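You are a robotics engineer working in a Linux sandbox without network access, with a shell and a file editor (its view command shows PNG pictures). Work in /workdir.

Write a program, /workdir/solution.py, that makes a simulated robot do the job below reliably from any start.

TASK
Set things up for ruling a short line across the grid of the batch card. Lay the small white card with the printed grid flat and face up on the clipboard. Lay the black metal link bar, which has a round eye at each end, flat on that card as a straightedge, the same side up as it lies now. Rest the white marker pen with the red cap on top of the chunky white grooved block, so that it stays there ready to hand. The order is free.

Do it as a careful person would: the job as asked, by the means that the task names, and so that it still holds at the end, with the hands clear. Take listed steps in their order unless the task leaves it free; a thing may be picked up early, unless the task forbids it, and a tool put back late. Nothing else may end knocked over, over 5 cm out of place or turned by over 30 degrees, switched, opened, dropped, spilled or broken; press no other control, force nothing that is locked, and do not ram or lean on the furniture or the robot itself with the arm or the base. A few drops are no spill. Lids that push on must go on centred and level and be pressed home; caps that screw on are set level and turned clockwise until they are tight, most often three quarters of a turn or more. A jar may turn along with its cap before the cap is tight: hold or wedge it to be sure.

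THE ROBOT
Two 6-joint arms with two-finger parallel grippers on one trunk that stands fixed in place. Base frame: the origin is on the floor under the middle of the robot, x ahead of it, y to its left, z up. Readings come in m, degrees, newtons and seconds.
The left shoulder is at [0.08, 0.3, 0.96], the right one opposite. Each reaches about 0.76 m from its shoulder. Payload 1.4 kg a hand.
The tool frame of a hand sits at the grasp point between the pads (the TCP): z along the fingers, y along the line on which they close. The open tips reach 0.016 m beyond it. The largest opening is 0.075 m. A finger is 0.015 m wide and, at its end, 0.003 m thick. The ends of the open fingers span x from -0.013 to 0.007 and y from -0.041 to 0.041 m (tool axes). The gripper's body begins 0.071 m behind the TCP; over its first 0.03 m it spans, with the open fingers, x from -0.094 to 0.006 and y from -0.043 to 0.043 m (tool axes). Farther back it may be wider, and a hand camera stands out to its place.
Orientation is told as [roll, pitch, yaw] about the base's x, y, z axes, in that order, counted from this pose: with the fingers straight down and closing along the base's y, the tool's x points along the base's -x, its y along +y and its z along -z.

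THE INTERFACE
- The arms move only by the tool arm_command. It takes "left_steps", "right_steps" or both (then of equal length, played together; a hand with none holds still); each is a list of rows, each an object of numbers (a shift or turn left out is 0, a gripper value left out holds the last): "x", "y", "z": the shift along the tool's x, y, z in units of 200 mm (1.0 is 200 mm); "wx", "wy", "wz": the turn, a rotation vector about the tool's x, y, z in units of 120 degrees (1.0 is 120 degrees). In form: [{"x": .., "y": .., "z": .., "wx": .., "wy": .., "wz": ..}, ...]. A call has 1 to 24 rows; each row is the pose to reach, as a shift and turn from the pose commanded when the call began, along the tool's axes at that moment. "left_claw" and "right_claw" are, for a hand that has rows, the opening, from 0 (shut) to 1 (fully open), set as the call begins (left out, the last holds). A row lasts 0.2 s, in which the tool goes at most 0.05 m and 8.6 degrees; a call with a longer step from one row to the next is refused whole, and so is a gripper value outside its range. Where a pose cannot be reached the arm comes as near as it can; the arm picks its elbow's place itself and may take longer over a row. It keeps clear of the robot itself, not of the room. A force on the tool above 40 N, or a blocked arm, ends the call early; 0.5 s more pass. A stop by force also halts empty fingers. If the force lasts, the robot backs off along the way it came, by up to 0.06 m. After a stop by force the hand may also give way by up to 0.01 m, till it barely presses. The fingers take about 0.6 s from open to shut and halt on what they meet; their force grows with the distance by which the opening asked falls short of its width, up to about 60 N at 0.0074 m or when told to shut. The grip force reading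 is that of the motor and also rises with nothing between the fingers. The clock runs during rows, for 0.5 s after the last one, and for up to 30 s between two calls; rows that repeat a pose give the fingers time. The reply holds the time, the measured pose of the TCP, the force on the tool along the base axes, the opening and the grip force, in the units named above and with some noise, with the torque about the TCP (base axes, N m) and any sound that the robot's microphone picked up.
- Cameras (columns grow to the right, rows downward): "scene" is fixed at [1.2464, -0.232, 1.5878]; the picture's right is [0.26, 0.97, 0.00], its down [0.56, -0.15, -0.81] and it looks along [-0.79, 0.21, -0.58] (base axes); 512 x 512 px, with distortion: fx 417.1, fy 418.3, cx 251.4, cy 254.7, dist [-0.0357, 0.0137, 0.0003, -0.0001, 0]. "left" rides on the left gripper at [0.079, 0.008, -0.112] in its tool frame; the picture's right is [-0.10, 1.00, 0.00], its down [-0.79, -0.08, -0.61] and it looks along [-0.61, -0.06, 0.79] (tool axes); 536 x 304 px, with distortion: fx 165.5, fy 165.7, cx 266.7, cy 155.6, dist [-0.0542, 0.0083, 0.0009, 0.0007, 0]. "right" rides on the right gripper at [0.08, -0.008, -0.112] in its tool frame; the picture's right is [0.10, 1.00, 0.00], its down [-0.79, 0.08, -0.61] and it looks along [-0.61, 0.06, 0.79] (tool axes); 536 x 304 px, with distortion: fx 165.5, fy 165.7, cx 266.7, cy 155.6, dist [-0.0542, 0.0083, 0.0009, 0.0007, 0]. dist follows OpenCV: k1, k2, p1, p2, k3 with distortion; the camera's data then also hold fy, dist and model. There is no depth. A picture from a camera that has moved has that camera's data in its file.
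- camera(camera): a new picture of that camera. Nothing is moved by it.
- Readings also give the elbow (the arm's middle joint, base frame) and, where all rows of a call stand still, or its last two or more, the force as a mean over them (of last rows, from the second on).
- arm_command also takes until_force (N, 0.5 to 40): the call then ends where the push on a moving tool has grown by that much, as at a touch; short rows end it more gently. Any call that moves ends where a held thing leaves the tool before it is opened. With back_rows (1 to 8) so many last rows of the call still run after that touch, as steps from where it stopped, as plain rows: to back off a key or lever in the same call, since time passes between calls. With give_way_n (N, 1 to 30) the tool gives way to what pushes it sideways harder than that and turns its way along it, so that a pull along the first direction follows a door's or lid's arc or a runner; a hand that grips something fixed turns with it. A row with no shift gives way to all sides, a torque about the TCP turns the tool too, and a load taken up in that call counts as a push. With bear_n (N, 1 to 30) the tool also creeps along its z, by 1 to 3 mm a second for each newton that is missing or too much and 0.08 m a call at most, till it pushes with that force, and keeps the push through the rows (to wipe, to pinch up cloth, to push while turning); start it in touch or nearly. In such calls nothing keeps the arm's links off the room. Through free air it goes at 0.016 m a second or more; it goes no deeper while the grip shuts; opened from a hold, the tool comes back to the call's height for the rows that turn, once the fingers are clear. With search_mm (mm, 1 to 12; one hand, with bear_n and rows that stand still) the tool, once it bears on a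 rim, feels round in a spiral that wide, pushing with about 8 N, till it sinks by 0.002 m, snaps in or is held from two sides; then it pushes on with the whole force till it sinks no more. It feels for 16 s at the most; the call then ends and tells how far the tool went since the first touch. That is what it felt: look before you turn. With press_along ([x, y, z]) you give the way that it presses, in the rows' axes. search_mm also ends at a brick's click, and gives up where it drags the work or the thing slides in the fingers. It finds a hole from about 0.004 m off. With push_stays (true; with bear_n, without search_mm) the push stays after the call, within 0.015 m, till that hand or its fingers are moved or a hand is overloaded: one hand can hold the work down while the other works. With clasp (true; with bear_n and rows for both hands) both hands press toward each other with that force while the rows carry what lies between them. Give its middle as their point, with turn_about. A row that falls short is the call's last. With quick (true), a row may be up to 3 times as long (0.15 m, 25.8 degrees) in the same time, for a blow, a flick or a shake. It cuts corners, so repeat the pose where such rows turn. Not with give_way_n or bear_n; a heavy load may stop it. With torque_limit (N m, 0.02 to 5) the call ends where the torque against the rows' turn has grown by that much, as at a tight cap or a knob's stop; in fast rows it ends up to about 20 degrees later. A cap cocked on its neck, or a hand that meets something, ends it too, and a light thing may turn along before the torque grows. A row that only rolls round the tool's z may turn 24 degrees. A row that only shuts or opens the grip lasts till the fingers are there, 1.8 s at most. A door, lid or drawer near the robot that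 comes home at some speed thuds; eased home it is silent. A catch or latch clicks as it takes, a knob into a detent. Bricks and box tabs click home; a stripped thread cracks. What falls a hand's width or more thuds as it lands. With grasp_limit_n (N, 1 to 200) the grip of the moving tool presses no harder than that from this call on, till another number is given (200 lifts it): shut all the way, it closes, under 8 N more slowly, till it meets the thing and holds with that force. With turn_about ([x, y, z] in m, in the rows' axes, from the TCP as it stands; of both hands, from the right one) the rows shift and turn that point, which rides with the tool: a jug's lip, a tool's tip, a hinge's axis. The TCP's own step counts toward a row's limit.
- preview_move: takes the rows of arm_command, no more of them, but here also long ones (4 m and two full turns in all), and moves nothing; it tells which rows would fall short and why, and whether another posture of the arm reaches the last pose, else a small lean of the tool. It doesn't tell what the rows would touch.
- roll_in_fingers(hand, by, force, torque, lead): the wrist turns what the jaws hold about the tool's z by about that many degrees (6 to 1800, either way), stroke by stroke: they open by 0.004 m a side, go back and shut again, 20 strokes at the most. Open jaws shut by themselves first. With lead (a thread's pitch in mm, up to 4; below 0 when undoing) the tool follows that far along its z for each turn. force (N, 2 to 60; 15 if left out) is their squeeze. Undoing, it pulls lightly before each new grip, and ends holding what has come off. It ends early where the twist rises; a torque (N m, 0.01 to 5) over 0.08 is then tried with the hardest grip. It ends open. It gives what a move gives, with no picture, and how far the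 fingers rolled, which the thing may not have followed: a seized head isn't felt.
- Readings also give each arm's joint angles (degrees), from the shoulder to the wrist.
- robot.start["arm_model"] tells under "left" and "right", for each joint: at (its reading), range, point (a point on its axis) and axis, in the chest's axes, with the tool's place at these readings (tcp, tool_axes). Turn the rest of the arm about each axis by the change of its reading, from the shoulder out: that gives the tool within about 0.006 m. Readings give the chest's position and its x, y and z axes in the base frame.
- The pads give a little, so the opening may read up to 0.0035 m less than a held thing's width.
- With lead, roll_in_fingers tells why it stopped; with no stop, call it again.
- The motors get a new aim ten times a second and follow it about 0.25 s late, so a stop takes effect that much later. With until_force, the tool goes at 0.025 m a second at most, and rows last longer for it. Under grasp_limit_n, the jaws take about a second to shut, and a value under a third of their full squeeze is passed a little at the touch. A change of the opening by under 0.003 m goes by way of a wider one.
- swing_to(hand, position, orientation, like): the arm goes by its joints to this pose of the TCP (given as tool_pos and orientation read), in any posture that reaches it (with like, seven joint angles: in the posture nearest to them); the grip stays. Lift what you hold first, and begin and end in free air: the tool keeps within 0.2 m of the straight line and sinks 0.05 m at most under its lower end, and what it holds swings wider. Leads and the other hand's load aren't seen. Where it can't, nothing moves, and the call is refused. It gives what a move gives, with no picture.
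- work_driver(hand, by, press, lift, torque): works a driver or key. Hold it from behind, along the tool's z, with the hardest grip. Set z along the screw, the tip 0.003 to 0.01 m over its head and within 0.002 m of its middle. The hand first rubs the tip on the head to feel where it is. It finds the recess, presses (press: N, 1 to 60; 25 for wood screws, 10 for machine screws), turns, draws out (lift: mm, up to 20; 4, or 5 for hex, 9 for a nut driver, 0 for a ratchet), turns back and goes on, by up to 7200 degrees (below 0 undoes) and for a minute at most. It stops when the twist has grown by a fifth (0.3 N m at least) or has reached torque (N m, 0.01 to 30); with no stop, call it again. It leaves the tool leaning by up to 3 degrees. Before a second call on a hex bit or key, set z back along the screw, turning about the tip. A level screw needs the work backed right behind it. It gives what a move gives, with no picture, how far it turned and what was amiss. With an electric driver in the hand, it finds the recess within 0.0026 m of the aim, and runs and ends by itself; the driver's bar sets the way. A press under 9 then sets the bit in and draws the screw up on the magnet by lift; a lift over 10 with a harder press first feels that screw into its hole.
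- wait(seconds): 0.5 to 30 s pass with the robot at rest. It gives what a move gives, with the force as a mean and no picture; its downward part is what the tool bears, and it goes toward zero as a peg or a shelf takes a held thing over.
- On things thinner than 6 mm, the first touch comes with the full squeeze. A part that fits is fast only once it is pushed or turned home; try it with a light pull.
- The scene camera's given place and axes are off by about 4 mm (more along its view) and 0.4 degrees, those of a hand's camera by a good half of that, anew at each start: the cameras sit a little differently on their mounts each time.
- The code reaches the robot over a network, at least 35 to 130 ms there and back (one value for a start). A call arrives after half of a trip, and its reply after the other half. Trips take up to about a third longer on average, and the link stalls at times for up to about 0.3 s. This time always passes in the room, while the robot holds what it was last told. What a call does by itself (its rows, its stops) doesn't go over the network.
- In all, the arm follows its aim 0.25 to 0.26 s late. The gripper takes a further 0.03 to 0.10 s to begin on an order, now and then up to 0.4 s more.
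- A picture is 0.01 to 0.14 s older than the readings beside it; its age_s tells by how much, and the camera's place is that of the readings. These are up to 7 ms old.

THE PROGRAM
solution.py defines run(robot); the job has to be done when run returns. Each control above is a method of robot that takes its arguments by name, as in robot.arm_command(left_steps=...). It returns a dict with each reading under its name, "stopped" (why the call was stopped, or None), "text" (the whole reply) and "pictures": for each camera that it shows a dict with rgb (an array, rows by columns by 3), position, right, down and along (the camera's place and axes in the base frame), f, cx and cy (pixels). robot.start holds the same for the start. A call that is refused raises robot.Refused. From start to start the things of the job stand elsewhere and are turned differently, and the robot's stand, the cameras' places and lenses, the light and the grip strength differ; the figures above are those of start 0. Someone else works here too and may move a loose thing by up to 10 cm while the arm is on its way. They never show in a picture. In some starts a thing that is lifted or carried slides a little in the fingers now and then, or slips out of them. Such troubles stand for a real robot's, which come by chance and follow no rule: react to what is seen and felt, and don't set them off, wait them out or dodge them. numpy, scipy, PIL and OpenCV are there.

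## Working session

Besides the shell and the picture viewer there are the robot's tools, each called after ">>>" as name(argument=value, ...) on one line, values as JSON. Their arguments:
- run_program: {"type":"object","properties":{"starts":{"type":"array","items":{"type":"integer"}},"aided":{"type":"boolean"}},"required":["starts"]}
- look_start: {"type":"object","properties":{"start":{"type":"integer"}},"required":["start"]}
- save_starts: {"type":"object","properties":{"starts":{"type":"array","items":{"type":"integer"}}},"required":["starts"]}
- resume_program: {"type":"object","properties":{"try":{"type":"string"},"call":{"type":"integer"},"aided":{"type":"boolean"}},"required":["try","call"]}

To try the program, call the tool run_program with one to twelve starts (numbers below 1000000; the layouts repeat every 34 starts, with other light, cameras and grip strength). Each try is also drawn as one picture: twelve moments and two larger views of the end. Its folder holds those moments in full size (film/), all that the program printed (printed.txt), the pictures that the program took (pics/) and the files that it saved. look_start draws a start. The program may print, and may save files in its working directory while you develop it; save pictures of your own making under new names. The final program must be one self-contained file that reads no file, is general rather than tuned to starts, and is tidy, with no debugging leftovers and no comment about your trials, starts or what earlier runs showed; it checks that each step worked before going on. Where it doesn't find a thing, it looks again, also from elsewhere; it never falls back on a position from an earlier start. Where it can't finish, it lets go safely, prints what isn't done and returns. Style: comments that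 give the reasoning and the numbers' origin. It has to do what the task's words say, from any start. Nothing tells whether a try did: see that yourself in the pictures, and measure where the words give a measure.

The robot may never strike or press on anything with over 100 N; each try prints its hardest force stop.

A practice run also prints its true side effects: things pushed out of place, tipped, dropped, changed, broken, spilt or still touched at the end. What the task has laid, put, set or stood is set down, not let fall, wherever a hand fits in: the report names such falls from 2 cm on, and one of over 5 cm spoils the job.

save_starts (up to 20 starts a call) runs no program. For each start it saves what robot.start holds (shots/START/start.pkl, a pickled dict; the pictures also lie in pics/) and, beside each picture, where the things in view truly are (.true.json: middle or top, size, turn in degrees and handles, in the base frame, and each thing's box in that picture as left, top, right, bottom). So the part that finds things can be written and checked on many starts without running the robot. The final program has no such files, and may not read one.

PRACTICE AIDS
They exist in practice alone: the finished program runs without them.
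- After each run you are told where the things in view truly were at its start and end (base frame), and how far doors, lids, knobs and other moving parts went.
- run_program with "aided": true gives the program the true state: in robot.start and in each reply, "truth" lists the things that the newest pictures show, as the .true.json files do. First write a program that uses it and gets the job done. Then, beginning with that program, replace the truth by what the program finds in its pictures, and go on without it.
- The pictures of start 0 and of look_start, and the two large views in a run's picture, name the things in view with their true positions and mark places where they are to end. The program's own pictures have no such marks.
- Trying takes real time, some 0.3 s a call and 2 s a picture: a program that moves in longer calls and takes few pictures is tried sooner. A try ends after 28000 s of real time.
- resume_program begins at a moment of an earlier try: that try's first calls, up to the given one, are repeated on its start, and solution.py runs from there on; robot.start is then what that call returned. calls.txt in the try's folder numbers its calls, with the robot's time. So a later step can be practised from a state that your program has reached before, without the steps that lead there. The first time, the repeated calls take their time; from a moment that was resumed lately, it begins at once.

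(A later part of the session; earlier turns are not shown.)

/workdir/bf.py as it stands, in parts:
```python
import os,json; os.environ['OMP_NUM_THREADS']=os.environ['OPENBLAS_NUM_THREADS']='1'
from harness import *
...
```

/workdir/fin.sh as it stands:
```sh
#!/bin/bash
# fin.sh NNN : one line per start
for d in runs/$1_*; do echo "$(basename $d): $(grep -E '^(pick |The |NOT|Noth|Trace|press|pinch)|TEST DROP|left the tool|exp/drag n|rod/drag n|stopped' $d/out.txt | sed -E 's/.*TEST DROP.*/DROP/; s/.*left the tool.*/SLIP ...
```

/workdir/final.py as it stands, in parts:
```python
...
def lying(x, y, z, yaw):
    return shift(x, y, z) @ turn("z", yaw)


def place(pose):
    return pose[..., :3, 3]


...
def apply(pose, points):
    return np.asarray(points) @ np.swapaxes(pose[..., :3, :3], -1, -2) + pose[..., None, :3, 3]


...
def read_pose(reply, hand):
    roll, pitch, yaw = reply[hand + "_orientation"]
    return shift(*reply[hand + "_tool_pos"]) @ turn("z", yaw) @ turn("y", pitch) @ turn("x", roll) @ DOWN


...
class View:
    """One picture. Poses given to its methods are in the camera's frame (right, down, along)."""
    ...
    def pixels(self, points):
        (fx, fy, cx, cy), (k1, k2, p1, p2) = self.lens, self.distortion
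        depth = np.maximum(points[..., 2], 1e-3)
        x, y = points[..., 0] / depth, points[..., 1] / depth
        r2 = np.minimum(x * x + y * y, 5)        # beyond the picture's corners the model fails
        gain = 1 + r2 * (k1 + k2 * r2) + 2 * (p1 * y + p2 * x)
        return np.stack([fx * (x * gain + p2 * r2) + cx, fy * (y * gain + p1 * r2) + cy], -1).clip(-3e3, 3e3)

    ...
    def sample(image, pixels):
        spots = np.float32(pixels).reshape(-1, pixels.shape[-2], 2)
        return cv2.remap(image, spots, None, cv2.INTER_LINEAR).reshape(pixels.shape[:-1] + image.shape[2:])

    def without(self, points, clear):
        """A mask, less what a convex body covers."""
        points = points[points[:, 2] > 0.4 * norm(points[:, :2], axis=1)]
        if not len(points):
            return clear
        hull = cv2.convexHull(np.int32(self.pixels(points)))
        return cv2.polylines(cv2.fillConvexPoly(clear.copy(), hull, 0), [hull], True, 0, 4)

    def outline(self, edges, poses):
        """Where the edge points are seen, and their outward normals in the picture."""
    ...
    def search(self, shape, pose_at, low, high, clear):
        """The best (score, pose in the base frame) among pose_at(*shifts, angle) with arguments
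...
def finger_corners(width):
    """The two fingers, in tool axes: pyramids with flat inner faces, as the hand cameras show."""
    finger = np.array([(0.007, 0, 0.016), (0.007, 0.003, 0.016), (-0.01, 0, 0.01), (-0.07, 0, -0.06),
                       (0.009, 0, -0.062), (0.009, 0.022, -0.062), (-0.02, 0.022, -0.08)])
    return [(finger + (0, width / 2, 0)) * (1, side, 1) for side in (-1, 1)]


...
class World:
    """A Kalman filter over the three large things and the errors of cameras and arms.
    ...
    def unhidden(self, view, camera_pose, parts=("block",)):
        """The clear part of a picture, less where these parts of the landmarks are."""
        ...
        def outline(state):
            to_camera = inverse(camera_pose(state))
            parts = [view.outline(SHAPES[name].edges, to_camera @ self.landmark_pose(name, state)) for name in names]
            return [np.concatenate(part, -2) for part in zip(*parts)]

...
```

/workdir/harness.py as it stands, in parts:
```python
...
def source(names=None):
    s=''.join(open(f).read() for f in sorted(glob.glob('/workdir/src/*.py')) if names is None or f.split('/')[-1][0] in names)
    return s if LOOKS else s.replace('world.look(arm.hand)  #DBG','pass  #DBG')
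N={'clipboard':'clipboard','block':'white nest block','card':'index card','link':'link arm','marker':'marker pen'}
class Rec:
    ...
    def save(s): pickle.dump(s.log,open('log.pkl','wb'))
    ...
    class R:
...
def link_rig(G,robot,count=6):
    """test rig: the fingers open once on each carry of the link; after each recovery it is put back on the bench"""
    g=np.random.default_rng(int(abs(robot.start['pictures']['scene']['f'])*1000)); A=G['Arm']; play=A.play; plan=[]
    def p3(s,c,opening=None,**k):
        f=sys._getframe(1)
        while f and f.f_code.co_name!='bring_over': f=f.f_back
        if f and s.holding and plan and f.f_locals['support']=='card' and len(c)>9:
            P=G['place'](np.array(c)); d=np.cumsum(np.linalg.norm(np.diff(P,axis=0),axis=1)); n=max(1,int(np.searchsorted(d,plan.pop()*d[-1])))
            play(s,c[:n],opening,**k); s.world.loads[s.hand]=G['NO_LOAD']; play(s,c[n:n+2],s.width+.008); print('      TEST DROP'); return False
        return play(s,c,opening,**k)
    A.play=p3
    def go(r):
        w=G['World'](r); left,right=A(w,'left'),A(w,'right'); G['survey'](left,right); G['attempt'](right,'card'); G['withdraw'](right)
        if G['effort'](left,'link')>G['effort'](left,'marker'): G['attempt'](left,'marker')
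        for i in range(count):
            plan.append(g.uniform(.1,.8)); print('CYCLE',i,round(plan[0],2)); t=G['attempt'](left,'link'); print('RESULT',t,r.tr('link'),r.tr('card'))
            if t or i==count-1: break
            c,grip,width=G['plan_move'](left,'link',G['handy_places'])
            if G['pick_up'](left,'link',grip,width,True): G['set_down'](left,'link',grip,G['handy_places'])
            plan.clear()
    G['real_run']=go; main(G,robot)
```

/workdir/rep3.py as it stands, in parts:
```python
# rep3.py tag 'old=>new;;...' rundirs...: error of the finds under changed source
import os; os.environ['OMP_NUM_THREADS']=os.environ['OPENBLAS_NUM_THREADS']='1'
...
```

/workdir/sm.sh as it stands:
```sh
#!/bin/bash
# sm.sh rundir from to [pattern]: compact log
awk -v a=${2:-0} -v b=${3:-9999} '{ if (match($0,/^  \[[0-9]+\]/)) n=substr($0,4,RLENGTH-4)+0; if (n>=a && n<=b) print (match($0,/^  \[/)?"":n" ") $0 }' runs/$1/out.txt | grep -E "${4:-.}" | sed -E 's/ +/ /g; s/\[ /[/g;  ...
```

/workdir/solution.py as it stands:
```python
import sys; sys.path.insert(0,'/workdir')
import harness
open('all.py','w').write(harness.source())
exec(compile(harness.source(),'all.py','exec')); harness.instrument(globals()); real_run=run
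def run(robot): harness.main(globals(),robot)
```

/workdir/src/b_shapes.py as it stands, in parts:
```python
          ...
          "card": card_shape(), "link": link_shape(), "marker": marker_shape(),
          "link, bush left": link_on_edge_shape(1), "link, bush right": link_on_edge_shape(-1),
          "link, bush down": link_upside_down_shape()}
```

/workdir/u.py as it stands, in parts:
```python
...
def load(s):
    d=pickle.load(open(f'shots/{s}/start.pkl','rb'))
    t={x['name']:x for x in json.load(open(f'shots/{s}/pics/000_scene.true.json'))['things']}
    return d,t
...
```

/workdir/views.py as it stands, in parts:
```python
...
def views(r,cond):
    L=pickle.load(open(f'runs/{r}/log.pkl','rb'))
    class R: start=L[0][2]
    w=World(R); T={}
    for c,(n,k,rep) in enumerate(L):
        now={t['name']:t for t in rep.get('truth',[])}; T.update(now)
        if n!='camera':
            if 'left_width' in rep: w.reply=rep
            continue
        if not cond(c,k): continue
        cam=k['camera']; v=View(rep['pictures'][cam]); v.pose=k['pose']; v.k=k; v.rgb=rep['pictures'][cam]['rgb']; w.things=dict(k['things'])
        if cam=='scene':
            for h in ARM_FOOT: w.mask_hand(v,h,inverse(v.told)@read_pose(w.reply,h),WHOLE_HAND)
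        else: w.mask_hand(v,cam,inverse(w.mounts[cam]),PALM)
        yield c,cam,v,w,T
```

>>> run_program(starts=[2001,1117,1145,1146,1147,1148,1149,1150,1151,1152,1153,1154], aided=true)

```text
start 2001: the program ran to its end; ended at 298 s after 151 calls; force stops 0; side effects: none; picture: runs/058_start2001/film.png
truly, at the start (base frame, m): index card middle [0.587, -0.317, 0.901], turned -121.0 degrees; clipboard middle [0.636, -0.063, 0.91], turned 2.0 degrees; link arm middle [0.702, 0.308, 0.907], turned 177.0 degrees; marker pen middle [0.577, 0.279, 0.909], turned 56.0 degrees; white nest block middle [0.645, 0.154, 0.935], turned 0.0 degrees; red tag middle [0.493, -0.145, 0.879], turned 0.0 degrees; black link arm bush middle [0.659, 0.31, 0.92], slid to 0.0 (shut 0.0, open 0.01); round sensor connector middle [0.735, -0.245, 0.907], turned 9.0 degrees; near fixture clamp middle [0.587, -0.587, 1.013], turned to 31.0 degrees (shut 0.0, open 95.0)
truly, at the end (base frame, m): index card middle [0.61, -0.051, 0.906], turned -37.0 degrees; clipboard middle [0.632, -0.067, 0.91], turned 2.0 degrees; link arm middle [0.611, -0.053, 0.914], turned 147.0 degrees; marker pen middle [0.634, 0.135, 0.969], turned 0.0 degrees; white nest block middle [0.645, 0.155, 0.935], turned 0.0 degrees; red tag middle [0.493, -0.145, 0.879], turned 0.0 degrees; near fixture clamp middle [0.587, -0.587, 1.013], turned to 31.0 degrees (shut 0.0, open 95.0); black link arm bush middle [0.575, -0.029, 0.927], slid to 0.0 (shut 0.0, open 0.01); round sensor connector middle [0.729, -0.25, 0.907], turned 9.0 degrees
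truly, parts that move: black link arm bush slides from 0 (shut) to 10 (open) mm: 0 at the start, 0 to 0 on the way, 0 at the end; near fixture clamp turns from 0 (shut) to 95 (open) degrees: 31 at the start, 31 to 31 on the way, 31 at the end; near fixture swing stop turns from -90 (shut) to 0 (open) degrees: -90 at the start, -90 to -90 on the way, -90 at the end

start 1117: the program ran to its end; ended at 298 s after 146 calls; force stops 0; side effects: none; picture: runs/058_start1117/film.png
truly, at the start (base frame, m): index card middle [0.587, -0.317, 0.901], turned -121.0 degrees; clipboard middle [0.636, -0.063, 0.91], turned 2.0 degrees; link arm middle [0.702, 0.308, 0.907], turned 177.0 degrees; marker pen middle [0.577, 0.279, 0.909], turned 56.0 degrees; white nest block middle [0.645, 0.154, 0.935], turned 0.0 degrees; red tag middle [0.493, -0.145, 0.879], turned 0.0 degrees; black link arm bush middle [0.659, 0.31, 0.92], slid to 0.0 (shut 0.0, open 0.01); round sensor connector middle [0.735, -0.245, 0.907], turned 9.0 degrees; near fixture clamp middle [0.587, -0.587, 1.013], turned to 31.0 degrees (shut 0.0, open 95.0); near fixture swing stop middle [0.72, -0.463, 1.043], turned to -90.0 degrees (shut -90.0, open 0.0)
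truly, at the end (base frame, m): index card middle [0.609, -0.051, 0.906], turned -38.0 degrees; clipboard middle [0.632, -0.066, 0.91], turned 1.0 degrees; link arm middle [0.61, -0.054, 0.914], turned 141.0 degrees; marker pen middle [0.634, 0.132, 0.969], turned 0.0 degrees; white nest block middle [0.645, 0.154, 0.935], turned 0.0 degrees; red tag middle [0.493, -0.145, 0.879], turned 0.0 degrees; near fixture clamp middle [0.587, -0.587, 1.013], turned to 31.0 degrees (shut 0.0, open 95.0); black link arm bush middle [0.576, -0.027, 0.927], slid to 0.0 (shut 0.0, open 0.01); near fixture swing stop middle [0.72, -0.463, 1.043], turned to -90.0 degrees (shut -90.0, open 0.0); round sensor connector middle [0.729, -0.249, 0.907], turned 9.0 degrees
truly, parts that move: black link arm bush slides from 0 (shut) to 10 (open) mm: 0 at the start, 0 to 0 on the way, 0 at the end; near fixture clamp turns from 0 (shut) to 95 (open) degrees: 31 at the start, 31 to 31 on the way, 31 at the end; near fixture swing stop turns from -90 (shut) to 0 (open) degrees: -90 at the start, -90 to -90 on the way, -90 at the end

start 1145: the program ran to its end; ended at 734 s after 290 calls; force stops 0; side effects: none; picture: runs/058_start1145/film.png
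truly, at the start (base frame, m): index card middle [0.573, -0.289, 0.901], turned 168.0 degrees; clipboard middle [0.636, -0.013, 0.91], turned 2.0 degrees; link arm middle [0.651, 0.357, 0.907], turned 18.0 degrees; marker pen middle [0.598, 0.28, 0.909], turned -179.0 degrees; white nest block middle [0.645, 0.204, 0.935], turned 0.0 degrees; red tag middle [0.493, -0.095, 0.879], turned 0.0 degrees; black link arm bush middle [0.692, 0.37, 0.92], slid to 0.0 (shut 0.0, open 0.01); near fixture clamp middle [0.587, -0.537, 1.013], turned to 31.0 degrees (shut 0.0, open 95.0); round sensor connector middle [0.735, -0.195, 0.907], turned 9.0 degrees; near fixture swing stop middle [0.72, -0.413, 1.043], turned to -90.0 degrees (shut -90.0, open 0.0); sensor lead middle [0.781, -0.5, 0.931]; thin grey lead middle [0.794, 0.115, 0.906]
truly, at the end (base frame, m): index card middle [0.606, 0.012, 0.906], turned 163.0 degrees; clipboard middle [0.632, -0.012, 0.91], turned 4.0 degrees; link arm middle [0.603, 0.012, 0.914], turned -19.0 degrees; marker pen middle [0.64, 0.184, 0.969], turned 180.0 degrees; white nest block middle [0.645, 0.204, 0.935], turned 0.0 degrees; red tag middle [0.493, -0.095, 0.879], turned 0.0 degrees; near fixture clamp middle [0.587, -0.537, 1.013], turned to 31.0 degrees (shut 0.0, open 95.0); near fixture swing stop middle [0.72, -0.413, 1.043], turned to -90.0 degrees (shut -90.0, open 0.0)
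truly, parts that move: black link arm bush slides from 0 (shut) to 10 (open) mm: 0 at the start, 0 to 0 on the way, 0 at the end; near fixture clamp turns from 0 (shut) to 95 (open) degrees: 31 at the start, 31 to 31 on the way, 31 at the end; near fixture swing stop turns from -90 (shut) to 0 (open) degrees: -90 at the start, -90 to -90 on the way, -90 at the end

start 1146: the program ran to its end; ended at 279 s after 141 calls; force stops 0; side effects: none; picture: runs/058_start1146/film.png
truly, at the start (base frame, m): index card middle [0.592, -0.254, 0.901], turned -128.0 degrees; clipboard middle [0.636, 0.037, 0.91], turned 2.0 degrees; link arm middle [0.607, 0.415, 0.907], turned 0.0 degrees; marker pen middle [0.586, 0.351, 0.909], turned 16.0 degrees; white nest block middle [0.645, 0.254, 0.935], turned 0.0 degrees; red tag middle [0.493, -0.045, 0.879], turned 0.0 degrees; black link arm bush middle [0.65, 0.415, 0.92], slid to 0.0 (shut 0.0, open 0.01); near fixture clamp middle [0.587, -0.487, 1.013], turned to 31.0 degrees (shut 0.0, open 95.0); near fixture swing stop middle [0.72, -0.363, 1.043], turned to -90.0 degrees (shut -90.0, open 0.0); round sensor connector middle [0.735, -0.145, 0.907], turned 9.0 degrees; sensor lead middle [0.781, -0.45, 0.931]; thin grey lead middle [0.794, 0.165, 0.906]
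truly, at the end (base frame, m): index card middle [0.607, 0.044, 0.906], turned -37.0 degrees; clipboard middle [0.634, 0.034, 0.91], turned 2.0 degrees; link arm middle [0.606, 0.046, 0.914], turned -36.0 degrees; marker pen middle [0.642, 0.233, 0.969], turned 0.0 degrees; white nest block middle [0.645, 0.254, 0.935], turned 0.0 degrees; near fixture clamp middle [0.587, -0.487, 1.013], turned to 31.0 degrees (shut 0.0, open 95.0); red tag middle [0.493, -0.045, 0.879], turned 0.0 degrees; near fixture swing stop middle [0.72, -0.363, 1.043], turned to -90.0 degrees (shut -90.0, open 0.0)
truly, parts that move: black link arm bush slides from 0 (shut) to 10 (open) mm: 0 at the start, 0 to 0 on the way, 0 at the end; near fixture clamp turns from 0 (shut) to 95 (open) degrees: 31 at the start, 31 to 31 on the way, 31 at the end; near fixture swing stop turns from -90 (shut) to 0 (open) degrees: -90 at the start, -90 to -90 on the way, -90 at the end

start 1147: the program ran to its end; ended at 351 s after 166 calls; force stops 0; side effects: none; picture: runs/058_start1147/film.png
truly, at the start (base frame, m): index card middle [0.53, -0.31, 0.901], turned -108.0 degrees; clipboard middle [0.586, 0.037, 0.91], turned 2.0 degrees; link arm middle [0.681, 0.409, 0.907], turned 49.0 degrees; marker pen middle [0.516, 0.364, 0.909], turned 5.0 degrees; white nest block middle [0.595, 0.254, 0.935], turned 0.0 degrees; near fixture clamp middle [0.537, -0.487, 1.013], turned to 31.0 degrees (shut 0.0, open 95.0); red tag middle [0.443, -0.045, 0.879], turned 0.0 degrees; near fixture swing stop middle [0.67, -0.363, 1.043], turned to -90.0 degrees (shut -90.0, open 0.0); black link arm bush middle [0.709, 0.441, 0.92], slid to 0.0 (shut 0.0, open 0.01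); purple nutrunner bit middle [0.496, -0.8, 0.889], turned to 0.0 degrees (shut 0.0, open 360.0); sensor lead middle [0.731, -0.45, 0.931]
truly, at the end (base frame, m): index card middle [0.553, 0.062, 0.906], turned -32.0 degrees; clipboard middle [0.585, 0.036, 0.91], turned 2.0 degrees; link arm middle [0.559, 0.057, 0.914], turned -33.0 degrees; marker pen middle [0.594, 0.232, 0.969], turned 0.0 degrees; white nest block middle [0.595, 0.254, 0.935], turned 0.0 degrees; near fixture clamp middle [0.537, -0.487, 1.013], turned to 31.0 degrees (shut 0.0, open 95.0); red tag middle [0.443, -0.045, 0.879], turned 0.0 degrees; near fixture swing stop middle [0.67, -0.363, 1.043], turned to -90.0 degrees (shut -90.0, open 0.0); black link arm bush middle [0.595, 0.034, 0.927], slid to 0.0 (shut 0.0, open 0.01); round sensor connector middle [0.685, -0.145, 0.907], turned 10.0 degrees
truly, parts that move: near fixture clamp turns from 0 (shut) to 95 (open) degrees: 31 at the start, 31 to 31 on the way, 31 at the end; near fixture swing stop turns from -90 (shut) to 0 (open) degrees: -90 at the start, -90 to -90 on the way, -90 at the end; black link arm bush slides from 0 (shut) to 10 (open) mm: 0 at the start, 0 to 0 on the way, 0 at the end; purple nutrunner bit turns from 0 (shut) to 360 (open) degrees: 0 at the start, 0 to 0 on the way, 0 at the end

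start 1148: the program ran to its end; ended at 273 s after 142 calls; force stops 0; side effects: none; picture: runs/058_start1148/film.png
truly, at the start (base frame, m): index card middle [0.601, -0.288, 0.901], turned 102.0 degrees; clipboard middle [0.636, -0.013, 0.91], turned 2.0 degrees; link arm middle [0.652, 0.386, 0.907], turned 1.0 degrees; marker pen middle [0.638, 0.298, 0.909], turned 177.0 degrees; white nest block middle [0.645, 0.204, 0.935], turned 0.0 degrees; red tag middle [0.493, -0.095, 0.879], turned 0.0 degrees; black link arm bush middle [0.695, 0.387, 0.92], slid to 0.0 (shut 0.0, open 0.01); near fixture clamp middle [0.587, -0.537, 1.013], turned to 31.0 degrees (shut 0.0, open 95.0); round sensor connector middle [0.735, -0.195, 0.907], turned 9.0 degrees; near fixture swing stop middle [0.72, -0.413, 1.043], turned to -90.0 degrees (shut -90.0, open 0.0); sensor lead middle [0.781, -0.5, 0.931]; thin grey lead middle [0.794, 0.115, 0.906]
truly, at the end (base frame, m): index card middle [0.609, 0.016, 0.906], turned 146.0 degrees; clipboard middle [0.634, -0.015, 0.91], turned 2.0 degrees; link arm middle [0.609, 0.013, 0.914], turned -33.0 degrees; marker pen middle [0.641, 0.184, 0.969], turned 180.0 degrees; white nest block middle [0.645, 0.204, 0.935], turned 0.0 degrees; red tag middle [0.493, -0.095, 0.879], turned 0.0 degrees; near fixture clamp middle [0.587, -0.537, 1.013], turned to 31.0 degrees (shut 0.0, open 95.0); near fixture swing stop middle [0.72, -0.413, 1.043], turned to -90.0 degrees (shut -90.0, open 0.0)
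truly, parts that move: black link arm bush slides from 0 (shut) to 10 (open) mm: 0 at the start, 0 to 0 on the way, 0 at the end; near fixture clamp turns from 0 (shut) to 95 (open) degrees: 31 at the start, 31 to 31 on the way, 31 at the end; near fixture swing stop turns from -90 (shut) to 0 (open) degrees: -90 at the start, -90 to -90 on the way, -90 at the end

start 1149: the program ran to its end; ended at 680 s after 246 calls; force stops 0; side effects: none; picture: runs/058_start1149/film.png
truly, at the start (base frame, m): index card middle [0.608, -0.364, 0.901], turned 59.0 degrees; clipboard middle [0.636, -0.012, 0.91], turned 2.0 degrees; link arm middle [0.546, 0.371, 0.907], turned 171.0 degrees; marker pen middle [0.649, 0.307, 0.909], turned 178.0 degrees; white nest block middle [0.588, 0.217, 0.935], turned 7.0 degrees; black link arm bush middle [0.503, 0.377, 0.92], slid to 0.0 (shut 0.0, open 0.01); near fixture clamp middle [0.587, -0.537, 1.013], turned to 31.0 degrees (shut 0.0, open 95.0); near fixture swing stop middle [0.72, -0.413, 1.043], turned to -90.0 degrees (shut -90.0, open 0.0); red tag middle [0.493, -0.095, 0.879], turned 0.0 degrees; purple nutrunner bit middle [0.546, -0.85, 0.889], turned to 0.0 degrees (shut 0.0, open 360.0); sensor lead middle [0.781, -0.5, 0.931]
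truly, at the end (base frame, m): index card middle [0.598, 0.002, 0.906], turned 140.0 degrees; clipboard middle [0.634, -0.014, 0.91], turned 2.0 degrees; link arm middle [0.598, -0.006, 0.914], turned 131.0 degrees; marker pen middle [0.606, 0.197, 0.97], turned -175.0 degrees; white nest block middle [0.588, 0.217, 0.935], turned 7.0 degrees; red tag middle [0.493, -0.095, 0.879], turned 0.0 degrees; near fixture clamp middle [0.587, -0.537, 1.013], turned to 31.0 degrees (shut 0.0, open 95.0); black link arm bush middle [0.569, 0.026, 0.927], slid to 0.0 (shut 0.0, open 0.01); near fixture swing stop middle [0.72, -0.413, 1.043], turned to -90.0 degrees (shut -90.0, open 0.0)
truly, parts that move: black link arm bush slides from 0 (shut) to 10 (open) mm: 0 at the start, 0 to 0 on the way, 0 at the end; near fixture clamp turns from 0 (shut) to 95 (open) degrees: 31 at the start, 31 to 31 on the way, 31 at the end; near fixture swing stop turns from -90 (shut) to 0 (open) degrees: -90 at the start, -90 to -90 on the way, -90 at the end; purple nutrunner bit turns from 0 (shut) to 360 (open) degrees: 0 at the start, 0 to 0 on the way, 0 at the end

start 1150: the program ran to its end; ended at 291 s after 147 calls; force stops 0; side effects: none; picture: runs/058_start1150/film.png
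truly, at the start (base frame, m): index card middle [0.548, -0.361, 0.901], turned 172.0 degrees; clipboard middle [0.586, -0.063, 0.91], turned 2.0 degrees; link arm middle [0.527, 0.315, 0.907], turned 152.0 degrees; marker pen middle [0.67, 0.275, 0.909], turned -138.0 degrees; white nest block middle [0.595, 0.154, 0.935], turned 0.0 degrees; black link arm bush middle [0.489, 0.336, 0.92], slid to 0.0 (shut 0.0, open 0.01); near fixture clamp middle [0.537, -0.587, 1.013], turned to 31.0 degrees (shut 0.0, open 95.0); near fixture swing stop middle [0.67, -0.463, 1.043], turned to -90.0 degrees (shut -90.0, open 0.0); red tag middle [0.443, -0.145, 0.879], turned 0.0 degrees; sensor lead middle [0.731, -0.55, 0.931]; thin grey lead middle [0.744, 0.065, 0.906]; round sensor connector middle [0.685, -0.245, 0.907], turned 9.0 degrees
truly, at the end (base frame, m): index card middle [0.559, -0.041, 0.906], turned 151.0 degrees; clipboard middle [0.582, -0.061, 0.91], turned 2.0 degrees; link arm middle [0.556, -0.042, 0.914], turned 150.0 degrees; marker pen middle [0.581, 0.129, 0.97], turned 179.0 degrees; white nest block middle [0.595, 0.154, 0.935], turned 0.0 degrees; red tag middle [0.443, -0.145, 0.879], turned 0.0 degrees; near fixture clamp middle [0.537, -0.587, 1.013], turned to 31.0 degrees (shut 0.0, open 95.0); black link arm bush middle [0.519, -0.021, 0.927], slid to 0.0 (shut 0.0, open 0.01); near fixture swing stop middle [0.67, -0.463, 1.043], turned to -90.0 degrees (shut -90.0, open 0.0); round sensor connector middle [0.678, -0.247, 0.907], turned 8.0 degrees
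truly, parts that move: black link arm bush slides from 0 (shut) to 10 (open) mm: 0 at the start, 0 to 0 on the way, 0 at the end; near fixture clamp turns from 0 (shut) to 95 (open) degrees: 31 at the start, 31 to 31 on the way, 31 at the end; near fixture swing stop turns from -90 (shut) to 0 (open) degrees: -90 at the start, -90 to -90 on the way, -90 at the end

start 1151: the program ran to its end; ended at 263 s after 137 calls; force stops 0; side effects: none; picture: runs/058_start1151/film.png
truly, at the start (base frame, m): index card middle [0.587, -0.317, 0.901], turned -121.0 degrees; clipboard middle [0.636, -0.063, 0.91], turned 2.0 degrees; link arm middle [0.702, 0.308, 0.907], turned 177.0 degrees; marker pen middle [0.577, 0.279, 0.909], turned 56.0 degrees; white nest block middle [0.645, 0.154, 0.935], turned 0.0 degrees; red tag middle [0.493, -0.145, 0.879], turned 0.0 degrees; black link arm bush middle [0.659, 0.31, 0.92], slid to 0.0 (shut 0.0, open 0.01); round sensor connector middle [0.735, -0.245, 0.907], turned 9.0 degrees; near fixture clamp middle [0.587, -0.587, 1.013], turned to 31.0 degrees (shut 0.0, open 95.0); near fixture swing stop middle [0.72, -0.463, 1.043], turned to -90.0 degrees (shut -90.0, open 0.0)
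truly, at the end (base frame, m): index card middle [0.605, -0.052, 0.906], turned -42.0 degrees; clipboard middle [0.632, -0.067, 0.91], turned 1.0 degrees; link arm middle [0.607, -0.055, 0.914], turned 142.0 degrees; marker pen middle [0.645, 0.134, 0.969], turned 0.0 degrees; white nest block middle [0.645, 0.155, 0.935], turned 0.0 degrees; red tag middle [0.493, -0.145, 0.879], turned 0.0 degrees; near fixture clamp middle [0.587, -0.587, 1.013], turned to 31.0 degrees (shut 0.0, open 95.0); black link arm bush middle [0.573, -0.028, 0.927], slid to 0.0 (shut 0.0, open 0.01); near fixture swing stop middle [0.72, -0.463, 1.043], turned to -90.0 degrees (shut -90.0, open 0.0); round sensor connector middle [0.728, -0.25, 0.907], turned 8.0 degrees
truly, parts that move: black link arm bush slides from 0 (shut) to 10 (open) mm: 0 at the start, 0 to 0 on the way, 0 at the end; near fixture clamp turns from 0 (shut) to 95 (open) degrees: 31 at the start, 31 to 31 on the way, 31 at the end; near fixture swing stop turns from -90 (shut) to 0 (open) degrees: -90 at the start, -90 to -90 on the way, -90 at the end

start 1152: the program ran to its end; ended at 819 s after 386 calls; force stops 0; side effects: none; picture: runs/058_start1152/film.png
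truly, at the start (base frame, m): index card middle [0.624, -0.326, 0.901], turned 89.0 degrees; clipboard middle [0.686, 0.037, 0.91], turned 2.0 degrees; link arm middle [0.59, 0.372, 0.907], turned 65.0 degrees; marker pen middle [0.73, 0.342, 0.909], turned -6.0 degrees; white nest block middle [0.695, 0.254, 0.935], turned 0.0 degrees; black link arm bush middle [0.608, 0.411, 0.92], slid to 0.0 (shut 0.0, open 0.01); red tag middle [0.543, -0.045, 0.879], turned 0.0 degrees; near fixture clamp middle [0.637, -0.487, 1.013], turned to 31.0 degrees (shut 0.0, open 95.0); near fixture swing stop middle [0.77, -0.363, 1.043], turned to -90.0 degrees (shut -90.0, open 0.0); round sensor connector middle [0.785, -0.145, 0.907], turned 9.0 degrees
truly, at the end (base frame, m): index card middle [0.658, 0.063, 0.906], turned 139.0 degrees; clipboard middle [0.683, 0.035, 0.91], turned 2.0 degrees; link arm middle [0.648, 0.056, 0.914], turned -27.0 degrees; marker pen middle [0.694, 0.232, 0.97], turned -1.0 degrees; white nest block middle [0.695, 0.254, 0.935], turned 0.0 degrees; near fixture clamp middle [0.637, -0.487, 1.013], turned to 31.0 degrees (shut 0.0, open 95.0); red tag middle [0.543, -0.045, 0.879], turned 0.0 degrees
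truly, parts that move: black link arm bush slides from 0 (shut) to 10 (open) mm: 0 at the start, 0 to 0 on the way, 0 at the end; near fixture clamp turns from 0 (shut) to 95 (open) degrees: 31 at the start, 31 to 31 on the way, 31 at the end; near fixture swing stop turns from -90 (shut) to 0 (open) degrees: -90 at the start, -90 to -90 on the way, -90 at the end

start 1153: the program ran to its end; ended at 292 s after 146 calls; force stops 0; side effects: none; picture: runs/058_start1153/film.png
truly, at the start (base frame, m): index card middle [0.538, -0.38, 0.901], turned -113.0 degrees; clipboard middle [0.586, -0.063, 0.91], turned 2.0 degrees; link arm middle [0.509, 0.327, 0.907], turned -23.0 degrees; marker pen middle [0.57, 0.25, 0.909], turned 0.0 degrees; white nest block middle [0.595, 0.154, 0.935], turned 0.0 degrees; black link arm bush middle [0.549, 0.31, 0.92], slid to 0.0 (shut 0.0, open 0.01); near fixture clamp middle [0.537, -0.587, 1.013], turned to 31.0 degrees (shut 0.0, open 95.0); near fixture swing stop middle [0.67, -0.463, 1.043], turned to -90.0 degrees (shut -90.0, open 0.0); red tag middle [0.443, -0.145, 0.879], turned 0.0 degrees; sensor lead middle [0.731, -0.55, 0.931]; purple nutrunner bit middle [0.496, -0.9, 0.889], turned to 0.0 degrees (shut 0.0, open 360.0); thin grey lead middle [0.744, 0.065, 0.906]; round sensor connector middle [0.685, -0.245, 0.907], turned 9.0 degrees
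truly, at the end (base frame, m): index card middle [0.556, -0.047, 0.906], turned -27.0 degrees; clipboard middle [0.582, -0.07, 0.91], turned 2.0 degrees; link arm middle [0.556, -0.049, 0.914], turned -28.0 degrees; marker pen middle [0.594, 0.13, 0.969], turned 0.0 degrees; white nest block middle [0.595, 0.154, 0.935], turned 0.0 degrees; red tag middle [0.443, -0.145, 0.879], turned 0.0 degrees; near fixture clamp middle [0.537, -0.587, 1.013], turned to 31.0 degrees (shut 0.0, open 95.0); near fixture swing stop middle [0.67, -0.463, 1.043], turned to -90.0 degrees (shut -90.0, open 0.0); black link arm bush middle [0.595, -0.069, 0.926], slid to 0.0 (shut 0.0, open 0.01); round sensor connector middle [0.681, -0.252, 0.907], turned 10.0 degrees
truly, parts that move: black link arm bush slides from 0 (shut) to 10 (open) mm: 0 at the start, 0 to 0 on the way, 0 at the end; near fixture clamp turns from 0 (shut) to 95 (open) degrees: 31 at the start, 31 to 31 on the way, 31 at the end; near fixture swing stop turns from -90 (shut) to 0 (open) degrees: -90 at the start, -90 to -90 on the way, -90 at the end; purple nutrunner bit turns from 0 (shut) to 360 (open) degrees: 0 at the start, 0 to 0 on the way, 0 at the end

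start 1154: the program ran to its end; ended at 287 s after 150 calls; force stops 0; side effects: none; picture: runs/058_start1154/film.png
truly, at the start (base frame, m): index card middle [0.553, -0.286, 0.901], turned -9.0 degrees; clipboard middle [0.636, -0.012, 0.91], turned 2.0 degrees; link arm middle [0.596, 0.374, 0.907], turned 0.0 degrees; marker pen middle [0.62, 0.3, 0.909], turned 0.0 degrees; white nest block middle [0.614, 0.22, 0.935], turned -4.0 degrees; red tag middle [0.493, -0.095, 0.879], turned 0.0 degrees; black link arm bush middle [0.639, 0.374, 0.92], slid to 0.0 (shut 0.0, open 0.01); near fixture clamp middle [0.587, -0.537, 1.013], turned to 31.0 degrees (shut 0.0, open 95.0); round sensor connector middle [0.732, -0.176, 0.911], turned 7.0 degrees; near fixture swing stop middle [0.72, -0.413, 1.043], turned to -90.0 degrees (shut -90.0, open 0.0); thin grey lead middle [0.79, 0.129, 0.906]; sensor lead middle [0.781, -0.5, 0.931]
truly, at the end (base frame, m): index card middle [0.606, 0.011, 0.906], turned -22.0 degrees; clipboard middle [0.632, -0.014, 0.91], turned 2.0 degrees; link arm middle [0.608, 0.01, 0.914], turned -21.0 degrees; marker pen middle [0.609, 0.198, 0.969], turned -4.0 degrees; white nest block middle [0.614, 0.22, 0.935], turned -4.0 degrees; red tag middle [0.493, -0.095, 0.879], turned 0.0 degrees; near fixture clamp middle [0.587, -0.537, 1.013], turned to 31.0 degrees (shut 0.0, open 95.0); near fixture swing stop middle [0.72, -0.413, 1.043], turned to -90.0 degrees (shut -90.0, open 0.0)
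truly, parts that move: black link arm bush slides from 0 (shut) to 10 (open) mm: 0 at the start, 0 to 0 on the way, 0 at the end; near fixture clamp turns from 0 (shut) to 95 (open) degrees: 31 at the start, 31 to 31 on the way, 31 at the end; near fixture swing stop turns from -90 (shut) to 0 (open) degrees: -90 at the start, -90 to -90 on the way, -90 at the end
```

```bash
cd /workdir && cp final.py solution.py; ./fin.sh 058; for s in 1145 1149 1152; do echo == $s; ./sm.sh 058_start$s 70 999 'spot.* NO|TRUE|pick |lost' | awk '{ if ($2=="spot") {k=$3; if (k==last) {printf " %s:%s",$1,($4=="NO"?$5:$7)} else {printf "\n%s NO %s:%s",k,$1,($4=="NO"?$5:$7)}; last=k} else {printf "\n%s",$0; last=""} }' | cut -c1-260; echo; done
```

```text
058_start1117: p P l0f m0f c+ l+ m+ 
058_start1145: p P l1f The left hand has lost what it held. SLIP l21f l16f l21f The left hand has lost what it held. SLIP l4f l5f l4f The left hand has lost what it held. SLIP l3f The left hand has lost what it held. SLIP l5f m1f c+ l+ m+ 
058_start1146: p P l0f m0f c+ l+ m+ 
058_start1147: p P m0f l14f drag124 l0f c+ m+ l+ 
058_start1148: p P l0f m0f c+ l+ m+ 
058_start1149: p P l0f The left hand has lost what it held. SLIP m22f m17f drag150 m3f The left hand has lost what it held. SLIP m3f right 1f c+ l+ m+ 
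058_start1150: p P l0f m4f c+ l+ m+ 
058_start1151: p P l3f m0f c+ l+ m+ 
058_start1152: p p P l3f The left hand has lost what it held. SLIP l0f down 1f The left hand has lost what it held. SLIP l0f l2f down 4f down 2f m13f drag296 m11f drag309 m4f c+ NOT DONE: the link is not on the card: the card cannot be found. m+ 
058_start1153: p P l0f l0f m0f c+ l+ m+ 
058_start1154: p P l0f m0f c+ l+ m+ 
058_start2001: p P l6f m0f c+ l+ m+ 
== 1145

77 pick link 1 final_places [1 0 17] -5 45.0
87 The left hand has lost what it held.
93 TRUE link=[0.652, 0.121, 0.926] y-16 t180
link, NO 93:0.61
marker NO 97:0.41
97 pick link 21 final_places [37 -0 17] -5 51.0
link NO 100:0.63 101:0.58
link, NO 104:0.61 105:0.69
marker NO 108:0.31
108 pick link 16 final_places [-53 -2 16] -5 51.0
link NO 111:0.64
marker NO 115:0.42
115 pick link 21 final_places [37 -0 17] -5 51.0
link NO 118:0.63 119:0.60
124 The left hand has lost what it held.
128 TRUE clipboard=[0.632, -0.012, 0.91] y4 t0
128 TRUE card=[0.606, 0.013, 0.906] y163 t0
128 TRUE link=[0.635, 0.116, 0.933] y-1 t173
link, NO 128:0.67 129:0.68 132:0.65
link NO 136:0.62
link, NO 138:0.68
144 pick link 4 final_places [0 -1 17] 10 51.0
160 TRUE link=[0.634, 0.112, 0.933] y-4 t173
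marker NO 160:0.29
160 pick link 5 final_places [-9 -1 17] 10 51.0
link NO 163:0.63 164:0.59
175 TRUE link=[0.627, 0.064, 0.912] y-13 t0
marker NO 175:0.29
175 pick link 4 final_places [1 0 16] 0 45.0
183 The left hand has lost what it held.
187 TRUE link=[0.616, 0.068, 0.912] y-13 t0
marker NO 187:0.27
187 pick link 3 final_places [1 -2 18] 10 45.0
195 The left hand has lost what it held.
199 TRUE link=[0.61, 0.072, 0.912] y-17 t0
marker NO 199:0.28
199 pick link 5 final_places [0 -3 18] 15 48.0
216 TRUE link=[0.617, 0.05, 0.946] y-21 t11
227 TRUE link=[0.603, 0.012, 0.914] y-19 t0
233 pick marker 1 final_places [4 -2 19] -15 42.0
251 TRUE marker=[0.635, 0.186, 0.997] y180 t19
block NO 251:0.47
263 TRUE marker=[0.64, 0.184, 0.969] y180 t18
card NO 266:0.53 267:0.54 270:0.53 277:0.38 278:0.50 281:0.54 282:0.54 285:0.53

== 1149

marker NO 77:0.42
77 pick link 0 final_places [10 -0 16] 0 45.0
87 The left hand has lost what it held.
93 TRUE link=[0.57, 0.325, 0.914] y177 t90
93 TRUE marker=[0.65, 0.275, 0.909] y-175 t179
link, NO 93:0.62 94:0.65 97:0.65 101:0.67 103:0.68 106:0.69 109:0.68
link NO 112:0.58
link, NO 115:0.69 118:0.64 121:0.60
marker NO 128:0.63 129:0.41
132 pick marker 22 final_places [-47 -9 20] -40 45.0
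marker NO 136:0.56 137:0.29
140 pick marker 17 final_places [-47 -9 20] -40 45.0
155 TRUE marker=[0.64, 0.295, 0.91] y-176 t72
155 pick marker 3 final_places [-7 -2 19] -15 42.0
170 The left hand has lost what it held.
174 TRUE marker=[0.637, 0.293, 0.91] y-173 t90
174 pick marker 3 final_places [-20 -4 19] -20 39.0
193 TRUE marker=[0.603, 0.205, 0.995] y-174 t82
block NO 193:0.45 194:0.51
206 TRUE marker=[0.606, 0.197, 0.97] y-175 t90
link, NO 212:0.58
216 pick link, bush right 1 final_places [0 -0 17] 0 36.0
234 TRUE link=[0.625, 0.035, 0.942] y144 t41
245 TRUE card=[0.598, 0.002, 0.906] y140 t0
245 TRUE link=[0.598, -0.006, 0.914] y131 t0

== 1152

70 TRUE card=[0.657, 0.052, 0.953] y135 t19
clipboard NO 70:0.48
80 TRUE clipboard=[0.683, 0.035, 0.91] y2 t0
80 TRUE card=[0.66, 0.061, 0.906] y136 t0
97 pick link 3 final_places [0 0 16] -5 51.0
107 The left hand has lost what it held.
113 TRUE link=[0.599, 0.372, 0.914] y21 t172
113 TRUE marker=[0.741, 0.322, 0.908] y11 t54
113 pick link 0 final_places [0 0 15] 0 51.0
131 TRUE link=[0.599, 0.37, 0.914] y16 t172
131 pick link, bush down 1 final_places [-7 0 17] 0 27.0
143 The left hand has lost what it held.
147 TRUE link=[0.594, 0.369, 0.914] y16 t172
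147 pick link 0 final_places [0 0 15] 0 51.0
164 TRUE link=[0.594, 0.367, 0.914] y9 t172
164 pick link 2 final_places [-9 0 15] 0 51.0
181 TRUE link=[0.594, 0.366, 0.914] y7 t172
181 pick link, bush down 4 final_places [-21 0 17] 0 27.0
196 TRUE link=[0.681, 0.09, 0.95] y-50 t123
205 TRUE card=[0.656, 0.058, 0.906] y138 t0
205 TRUE link=[0.653, 0.056, 0.923] y-46 t121
link, NO 205:0.64 206:0.67
marker NO 209:0.25
209 pick link, bush down 2 final_places [-9 0 15] 0 48.0
link, NO 212:0.54 213:0.66
229 TRUE link=[0.681, 0.09, 0.946] y-32 t35
239 TRUE card=[0.658, 0.063, 0.906] y139 t0
239 TRUE link=[0.648, 0.056, 0.914] y-27 t0
card NO 239:0.31 240:0.54 243:0.57 244:0.55 247:0.56 251:0.56 253:0.55 256:0.58 259:0.57 262:0.55 265:0.46 268:0.56 271:0.57 274:0.54 277:0.56 281:0.54
288 pick marker 13 final_places [-44 9 20] -40 42.0
301 TRUE marker=[0.737, 0.334, 0.91] y16 t54
301 pick marker 11 final_places [-56 6 20] -30 39.0
314 TRUE marker=[0.712, 0.352, 0.909] y19 t179
314 pick marker 4 final_places [-30 2 18] -15 48.0
332 TRUE marker=[0.692, 0.239, 0.987] y0 t125
344 TRUE marker=[0.694, 0.232, 0.97] y-1 t126
card NO 347:0.53 348:0.55 351:0.58 355:0.53 357:0.55 360:0.49 363:0.55 366:0.56 369:0.48 372:0.56 375:0.56 378:0.54 381:0.56 385:0.55
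```

```bash
cd /workdir && cat > zl.py <<'E'
# zl.py run:calls : zoomed crops round the true link (or NAME)
import os
from harness import *
exec(source('abcd'))
ims=[]; C={}; nm=os.environ.get('NAME','link'); H=int(os.environ.get('H',60))
for a in sys.argv[1:]:
    r,cs=a.split(':'); L=C.setdefault(r,pickle.load(open(f'runs/{r}/log.pkl','rb')))
    for c in cs.split(','):
        n,k,rep=L[int(c)]; p=rep['pictures'][k['camera']]; v=View(p); T={}
        for _,_,q in L[:int(c)+1]: T.update({t['name']:t for t in q.get('truth',[])})
        u=v.pixels(apply(inverse(k['pose']),[T[N[nm]]['centre']]))[0]
        im=cv2.resize(cv2.getRectSubPix(np.asarray(p['rgb']),(2*H,2*H),tuple(u.tolist())),(280,280),interpolation=cv2.INTER_CUBIC)
        im=np.ascontiguousarray(im[::-1,::-1,::-1] if k['camera']!='scene' else im[...,::-1])
        cv2.putText(im,f"{r[-4:]}:{c} "+' '.join(f'{m[-4:]}{s:.2f}' for m,s,_ in k['finds'] if m.startswith(nm)),(3,14),0,.45,(0,255,255),1); ims.append(im)
W=int(os.environ.get('W',5))
while len(ims)%W: ims.append(0*ims[0])
cv2.imwrite('v/a.png',np.vstack([np.hstack(ims[i:i+W]) for i in range(0,len(ims),W)]))
E
python zl.py 058_start1152:113,131,147,205,239,243,247,251 058_start1145:93,97,144,270 058_start1149:93,101,212
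```

```text
(no output)
```

View /workdir/v/a.png

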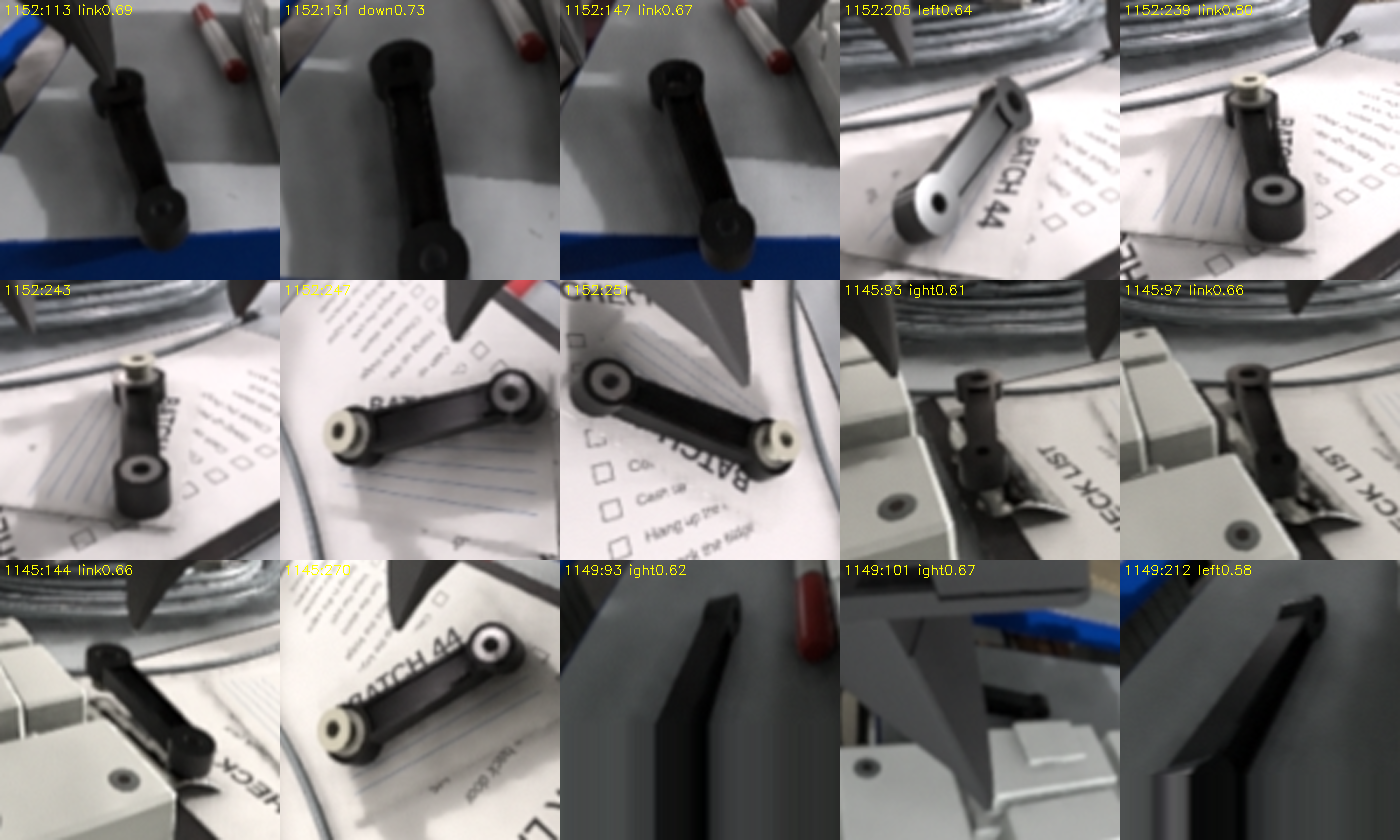

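```bash
cd /workdir && cat > mkdl.py <<'E'
# data set: hand and scene pictures of the link at rest, with its true state
from harness import *
exec(source('abcd'))
D=[]; g=np.random.default_rng(0)
for r in sorted(glob.glob('runs/0[3-9]*/log.pkl')):
    L=pickle.load(open(r,'rb')); st=L[0][2]
    if 'left' not in st.get('pictures',{}): continue
    mount=inverse(read_pose(st,'left'))@View(st['pictures']['left']).told; seen=set()
    for i,(n,k,rep) in enumerate(L):
        if n!='camera' or k['camera']=='right' or 'clipboard' not in k['things']: continue
        t={t['name']:t for t in rep.get('truth',[])}.get('link arm')
        if not t or not any(m.startswith('link') for m,_,_ in k['finds']) or t['centre'][2]>.94: continue
        p=rep['pictures'][k['camera']]; v=View(p)
        if k['camera']=='left':
            for part in finger_corners(k['width'])+[PALM]: v.clear=v.without(apply(inverse(mount),part),v.clear)
            if norm(place(k['pose'])-t['centre'])>.3: continue
        elif i>6: continue
        P=lying(*t['centre'][:2],t['centre'][2]-.007,t.get('yaw',0))
        if v.sample(v.clear,v.outline(SHAPES['link'].edges,inverse(k['pose'])@P)[0]).mean()<.8: continue
        key=(*t['centre'],*np.round(place(k['pose'])/.02))
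        if key in seen or t['tilt']<20 and g.random()>.55: continue
        seen.add(key); D.append(dict(tag=f"{r[5:8]}_{r[14:-8]}:{i}",cam=k['camera'],pic=p,pose=k['pose'],clear=v.clear>0,things=k['things'],t=t,P=P))
pickle.dump(D,open('v/dl.pkl','wb'))
import collections; print(collections.Counter((d['cam'],int(round(d['t']['tilt']/30)*30)) for d in D))
E
python mkdl.py; cat > fl.py <<'E'
# fl.py tag 'old=>new;;..' : score of each form round the true link
import os; os.environ['OMP_NUM_THREADS']=os.environ['OPENBLAS_NUM_THREADS']='1'
from harness import *
S=source('abcd')
for c in filter(None,sys.argv[2].split(';;')):
    a,b=c.split('=>'); assert a in S,a; S=S.replace(a,b)
exec(S); cv2.setNumThreads(1)
from multiprocessing import Pool
D=pickle.load(open('v/dl.pkl','rb')); F=['link','link, bush left','link, bush right','link, bush down']; ONLY=os.environ.get('ONLY')
def one(d):
    v=View(d['pic']); v.pose=d['pose']; v.clear=np.float32(d['clear']); w=World.__new__(World); w.things=d['things']; c=place(d['P'])[:2]; out=[]
    for j,f in enumerate(F):
        if ONLY and str(j) not in ONLY: out.append(np.nan); continue
        clear=w.unhidden(v,v.pose,IGNORED['link']+(f!='link')*['clip','marker'])
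        out.append(v.search(SHAPES[f],partial(w.resting,'link'),(*c-.024,0),(*c+.024,355),clear)[0])
    return out
with Pool(2) as p: R=np.array(p.map(one,D))
if ONLY: R=np.where(np.isnan(R),np.load('v/fl_base.npy'),R)
np.save(f'v/fl_{sys.argv[1]}.npy',R)
tilt=np.array([d['t']['tilt'] for d in D]); hand=np.array([d['cam']=='left' for d in D]); low=np.array([d['t']['centre'][2]<.9245 for d in D])
q=lambda x,p:np.percentile(x,p).round(2).tolist()
print('scene upright',(~hand).sum(),q(R[~hand,0],[2,10,50]))
m=hand&(tilt<20)&low; print('upright',m.sum(),q(R[m,0],[0,2,10,50]),'lead',q(R[m,0]-R[m,1:].max(1),[0,1,3,10,50]))
for nm,m in(('edge',(tilt>60)&(tilt<105)),('lean',(tilt>105)&(tilt<150)),('down',tilt>150)):
    m=m&hand&low; print(nm,m.sum(),'as upright',q(R[m,0],[50,90,100]),'edge',q(R[m,1:3].max(1),[10,50,90]),'down',q(R[m,3],[10,50,90]),'upright lead',q(R[m,0]-R[m,1:].max(1),[50,90,100]),'read',np.bincount(np.c_[R[m]-[.64,.71,.71,.71],0*tilt[m]].argmax(1),minlength=5))
E
time python fl.py base ''
```

```text
Counter({('left', 0): 371, ('left', 90): 75, ('scene', 0): 55, ('left', 180): 36, ('left', 30): 29, ('left', 120): 22})
scene upright 55 [0.57, 0.72, 0.83]
upright 372 [0.51, 0.57, 0.68, 0.81] lead [-0.11, -0.06, -0.02, 0.03, 0.09]
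edge 68 as upright [0.58, 0.65, 0.72] edge [0.54, 0.68, 0.77] down [0.52, 0.65, 0.76] upright lead [-0.1, 0.0, 0.07] read [ 4 12  2 10 40]
lean 16 as upright [0.55, 0.65, 0.67] edge [0.55, 0.63, 0.75] down [0.51, 0.64, 0.79] upright lead [-0.08, -0.02, 0.01] read [ 0  1  0  5 10]
down 23 as upright [0.66, 0.68, 0.69] edge [0.64, 0.67, 0.72] down [0.65, 0.73, 0.8] upright lead [-0.07, -0.01, 0.07] read [ 9  0  0 10  4]
real	2m3.483s
user	3m55.567s
sys	0m2.848s
```

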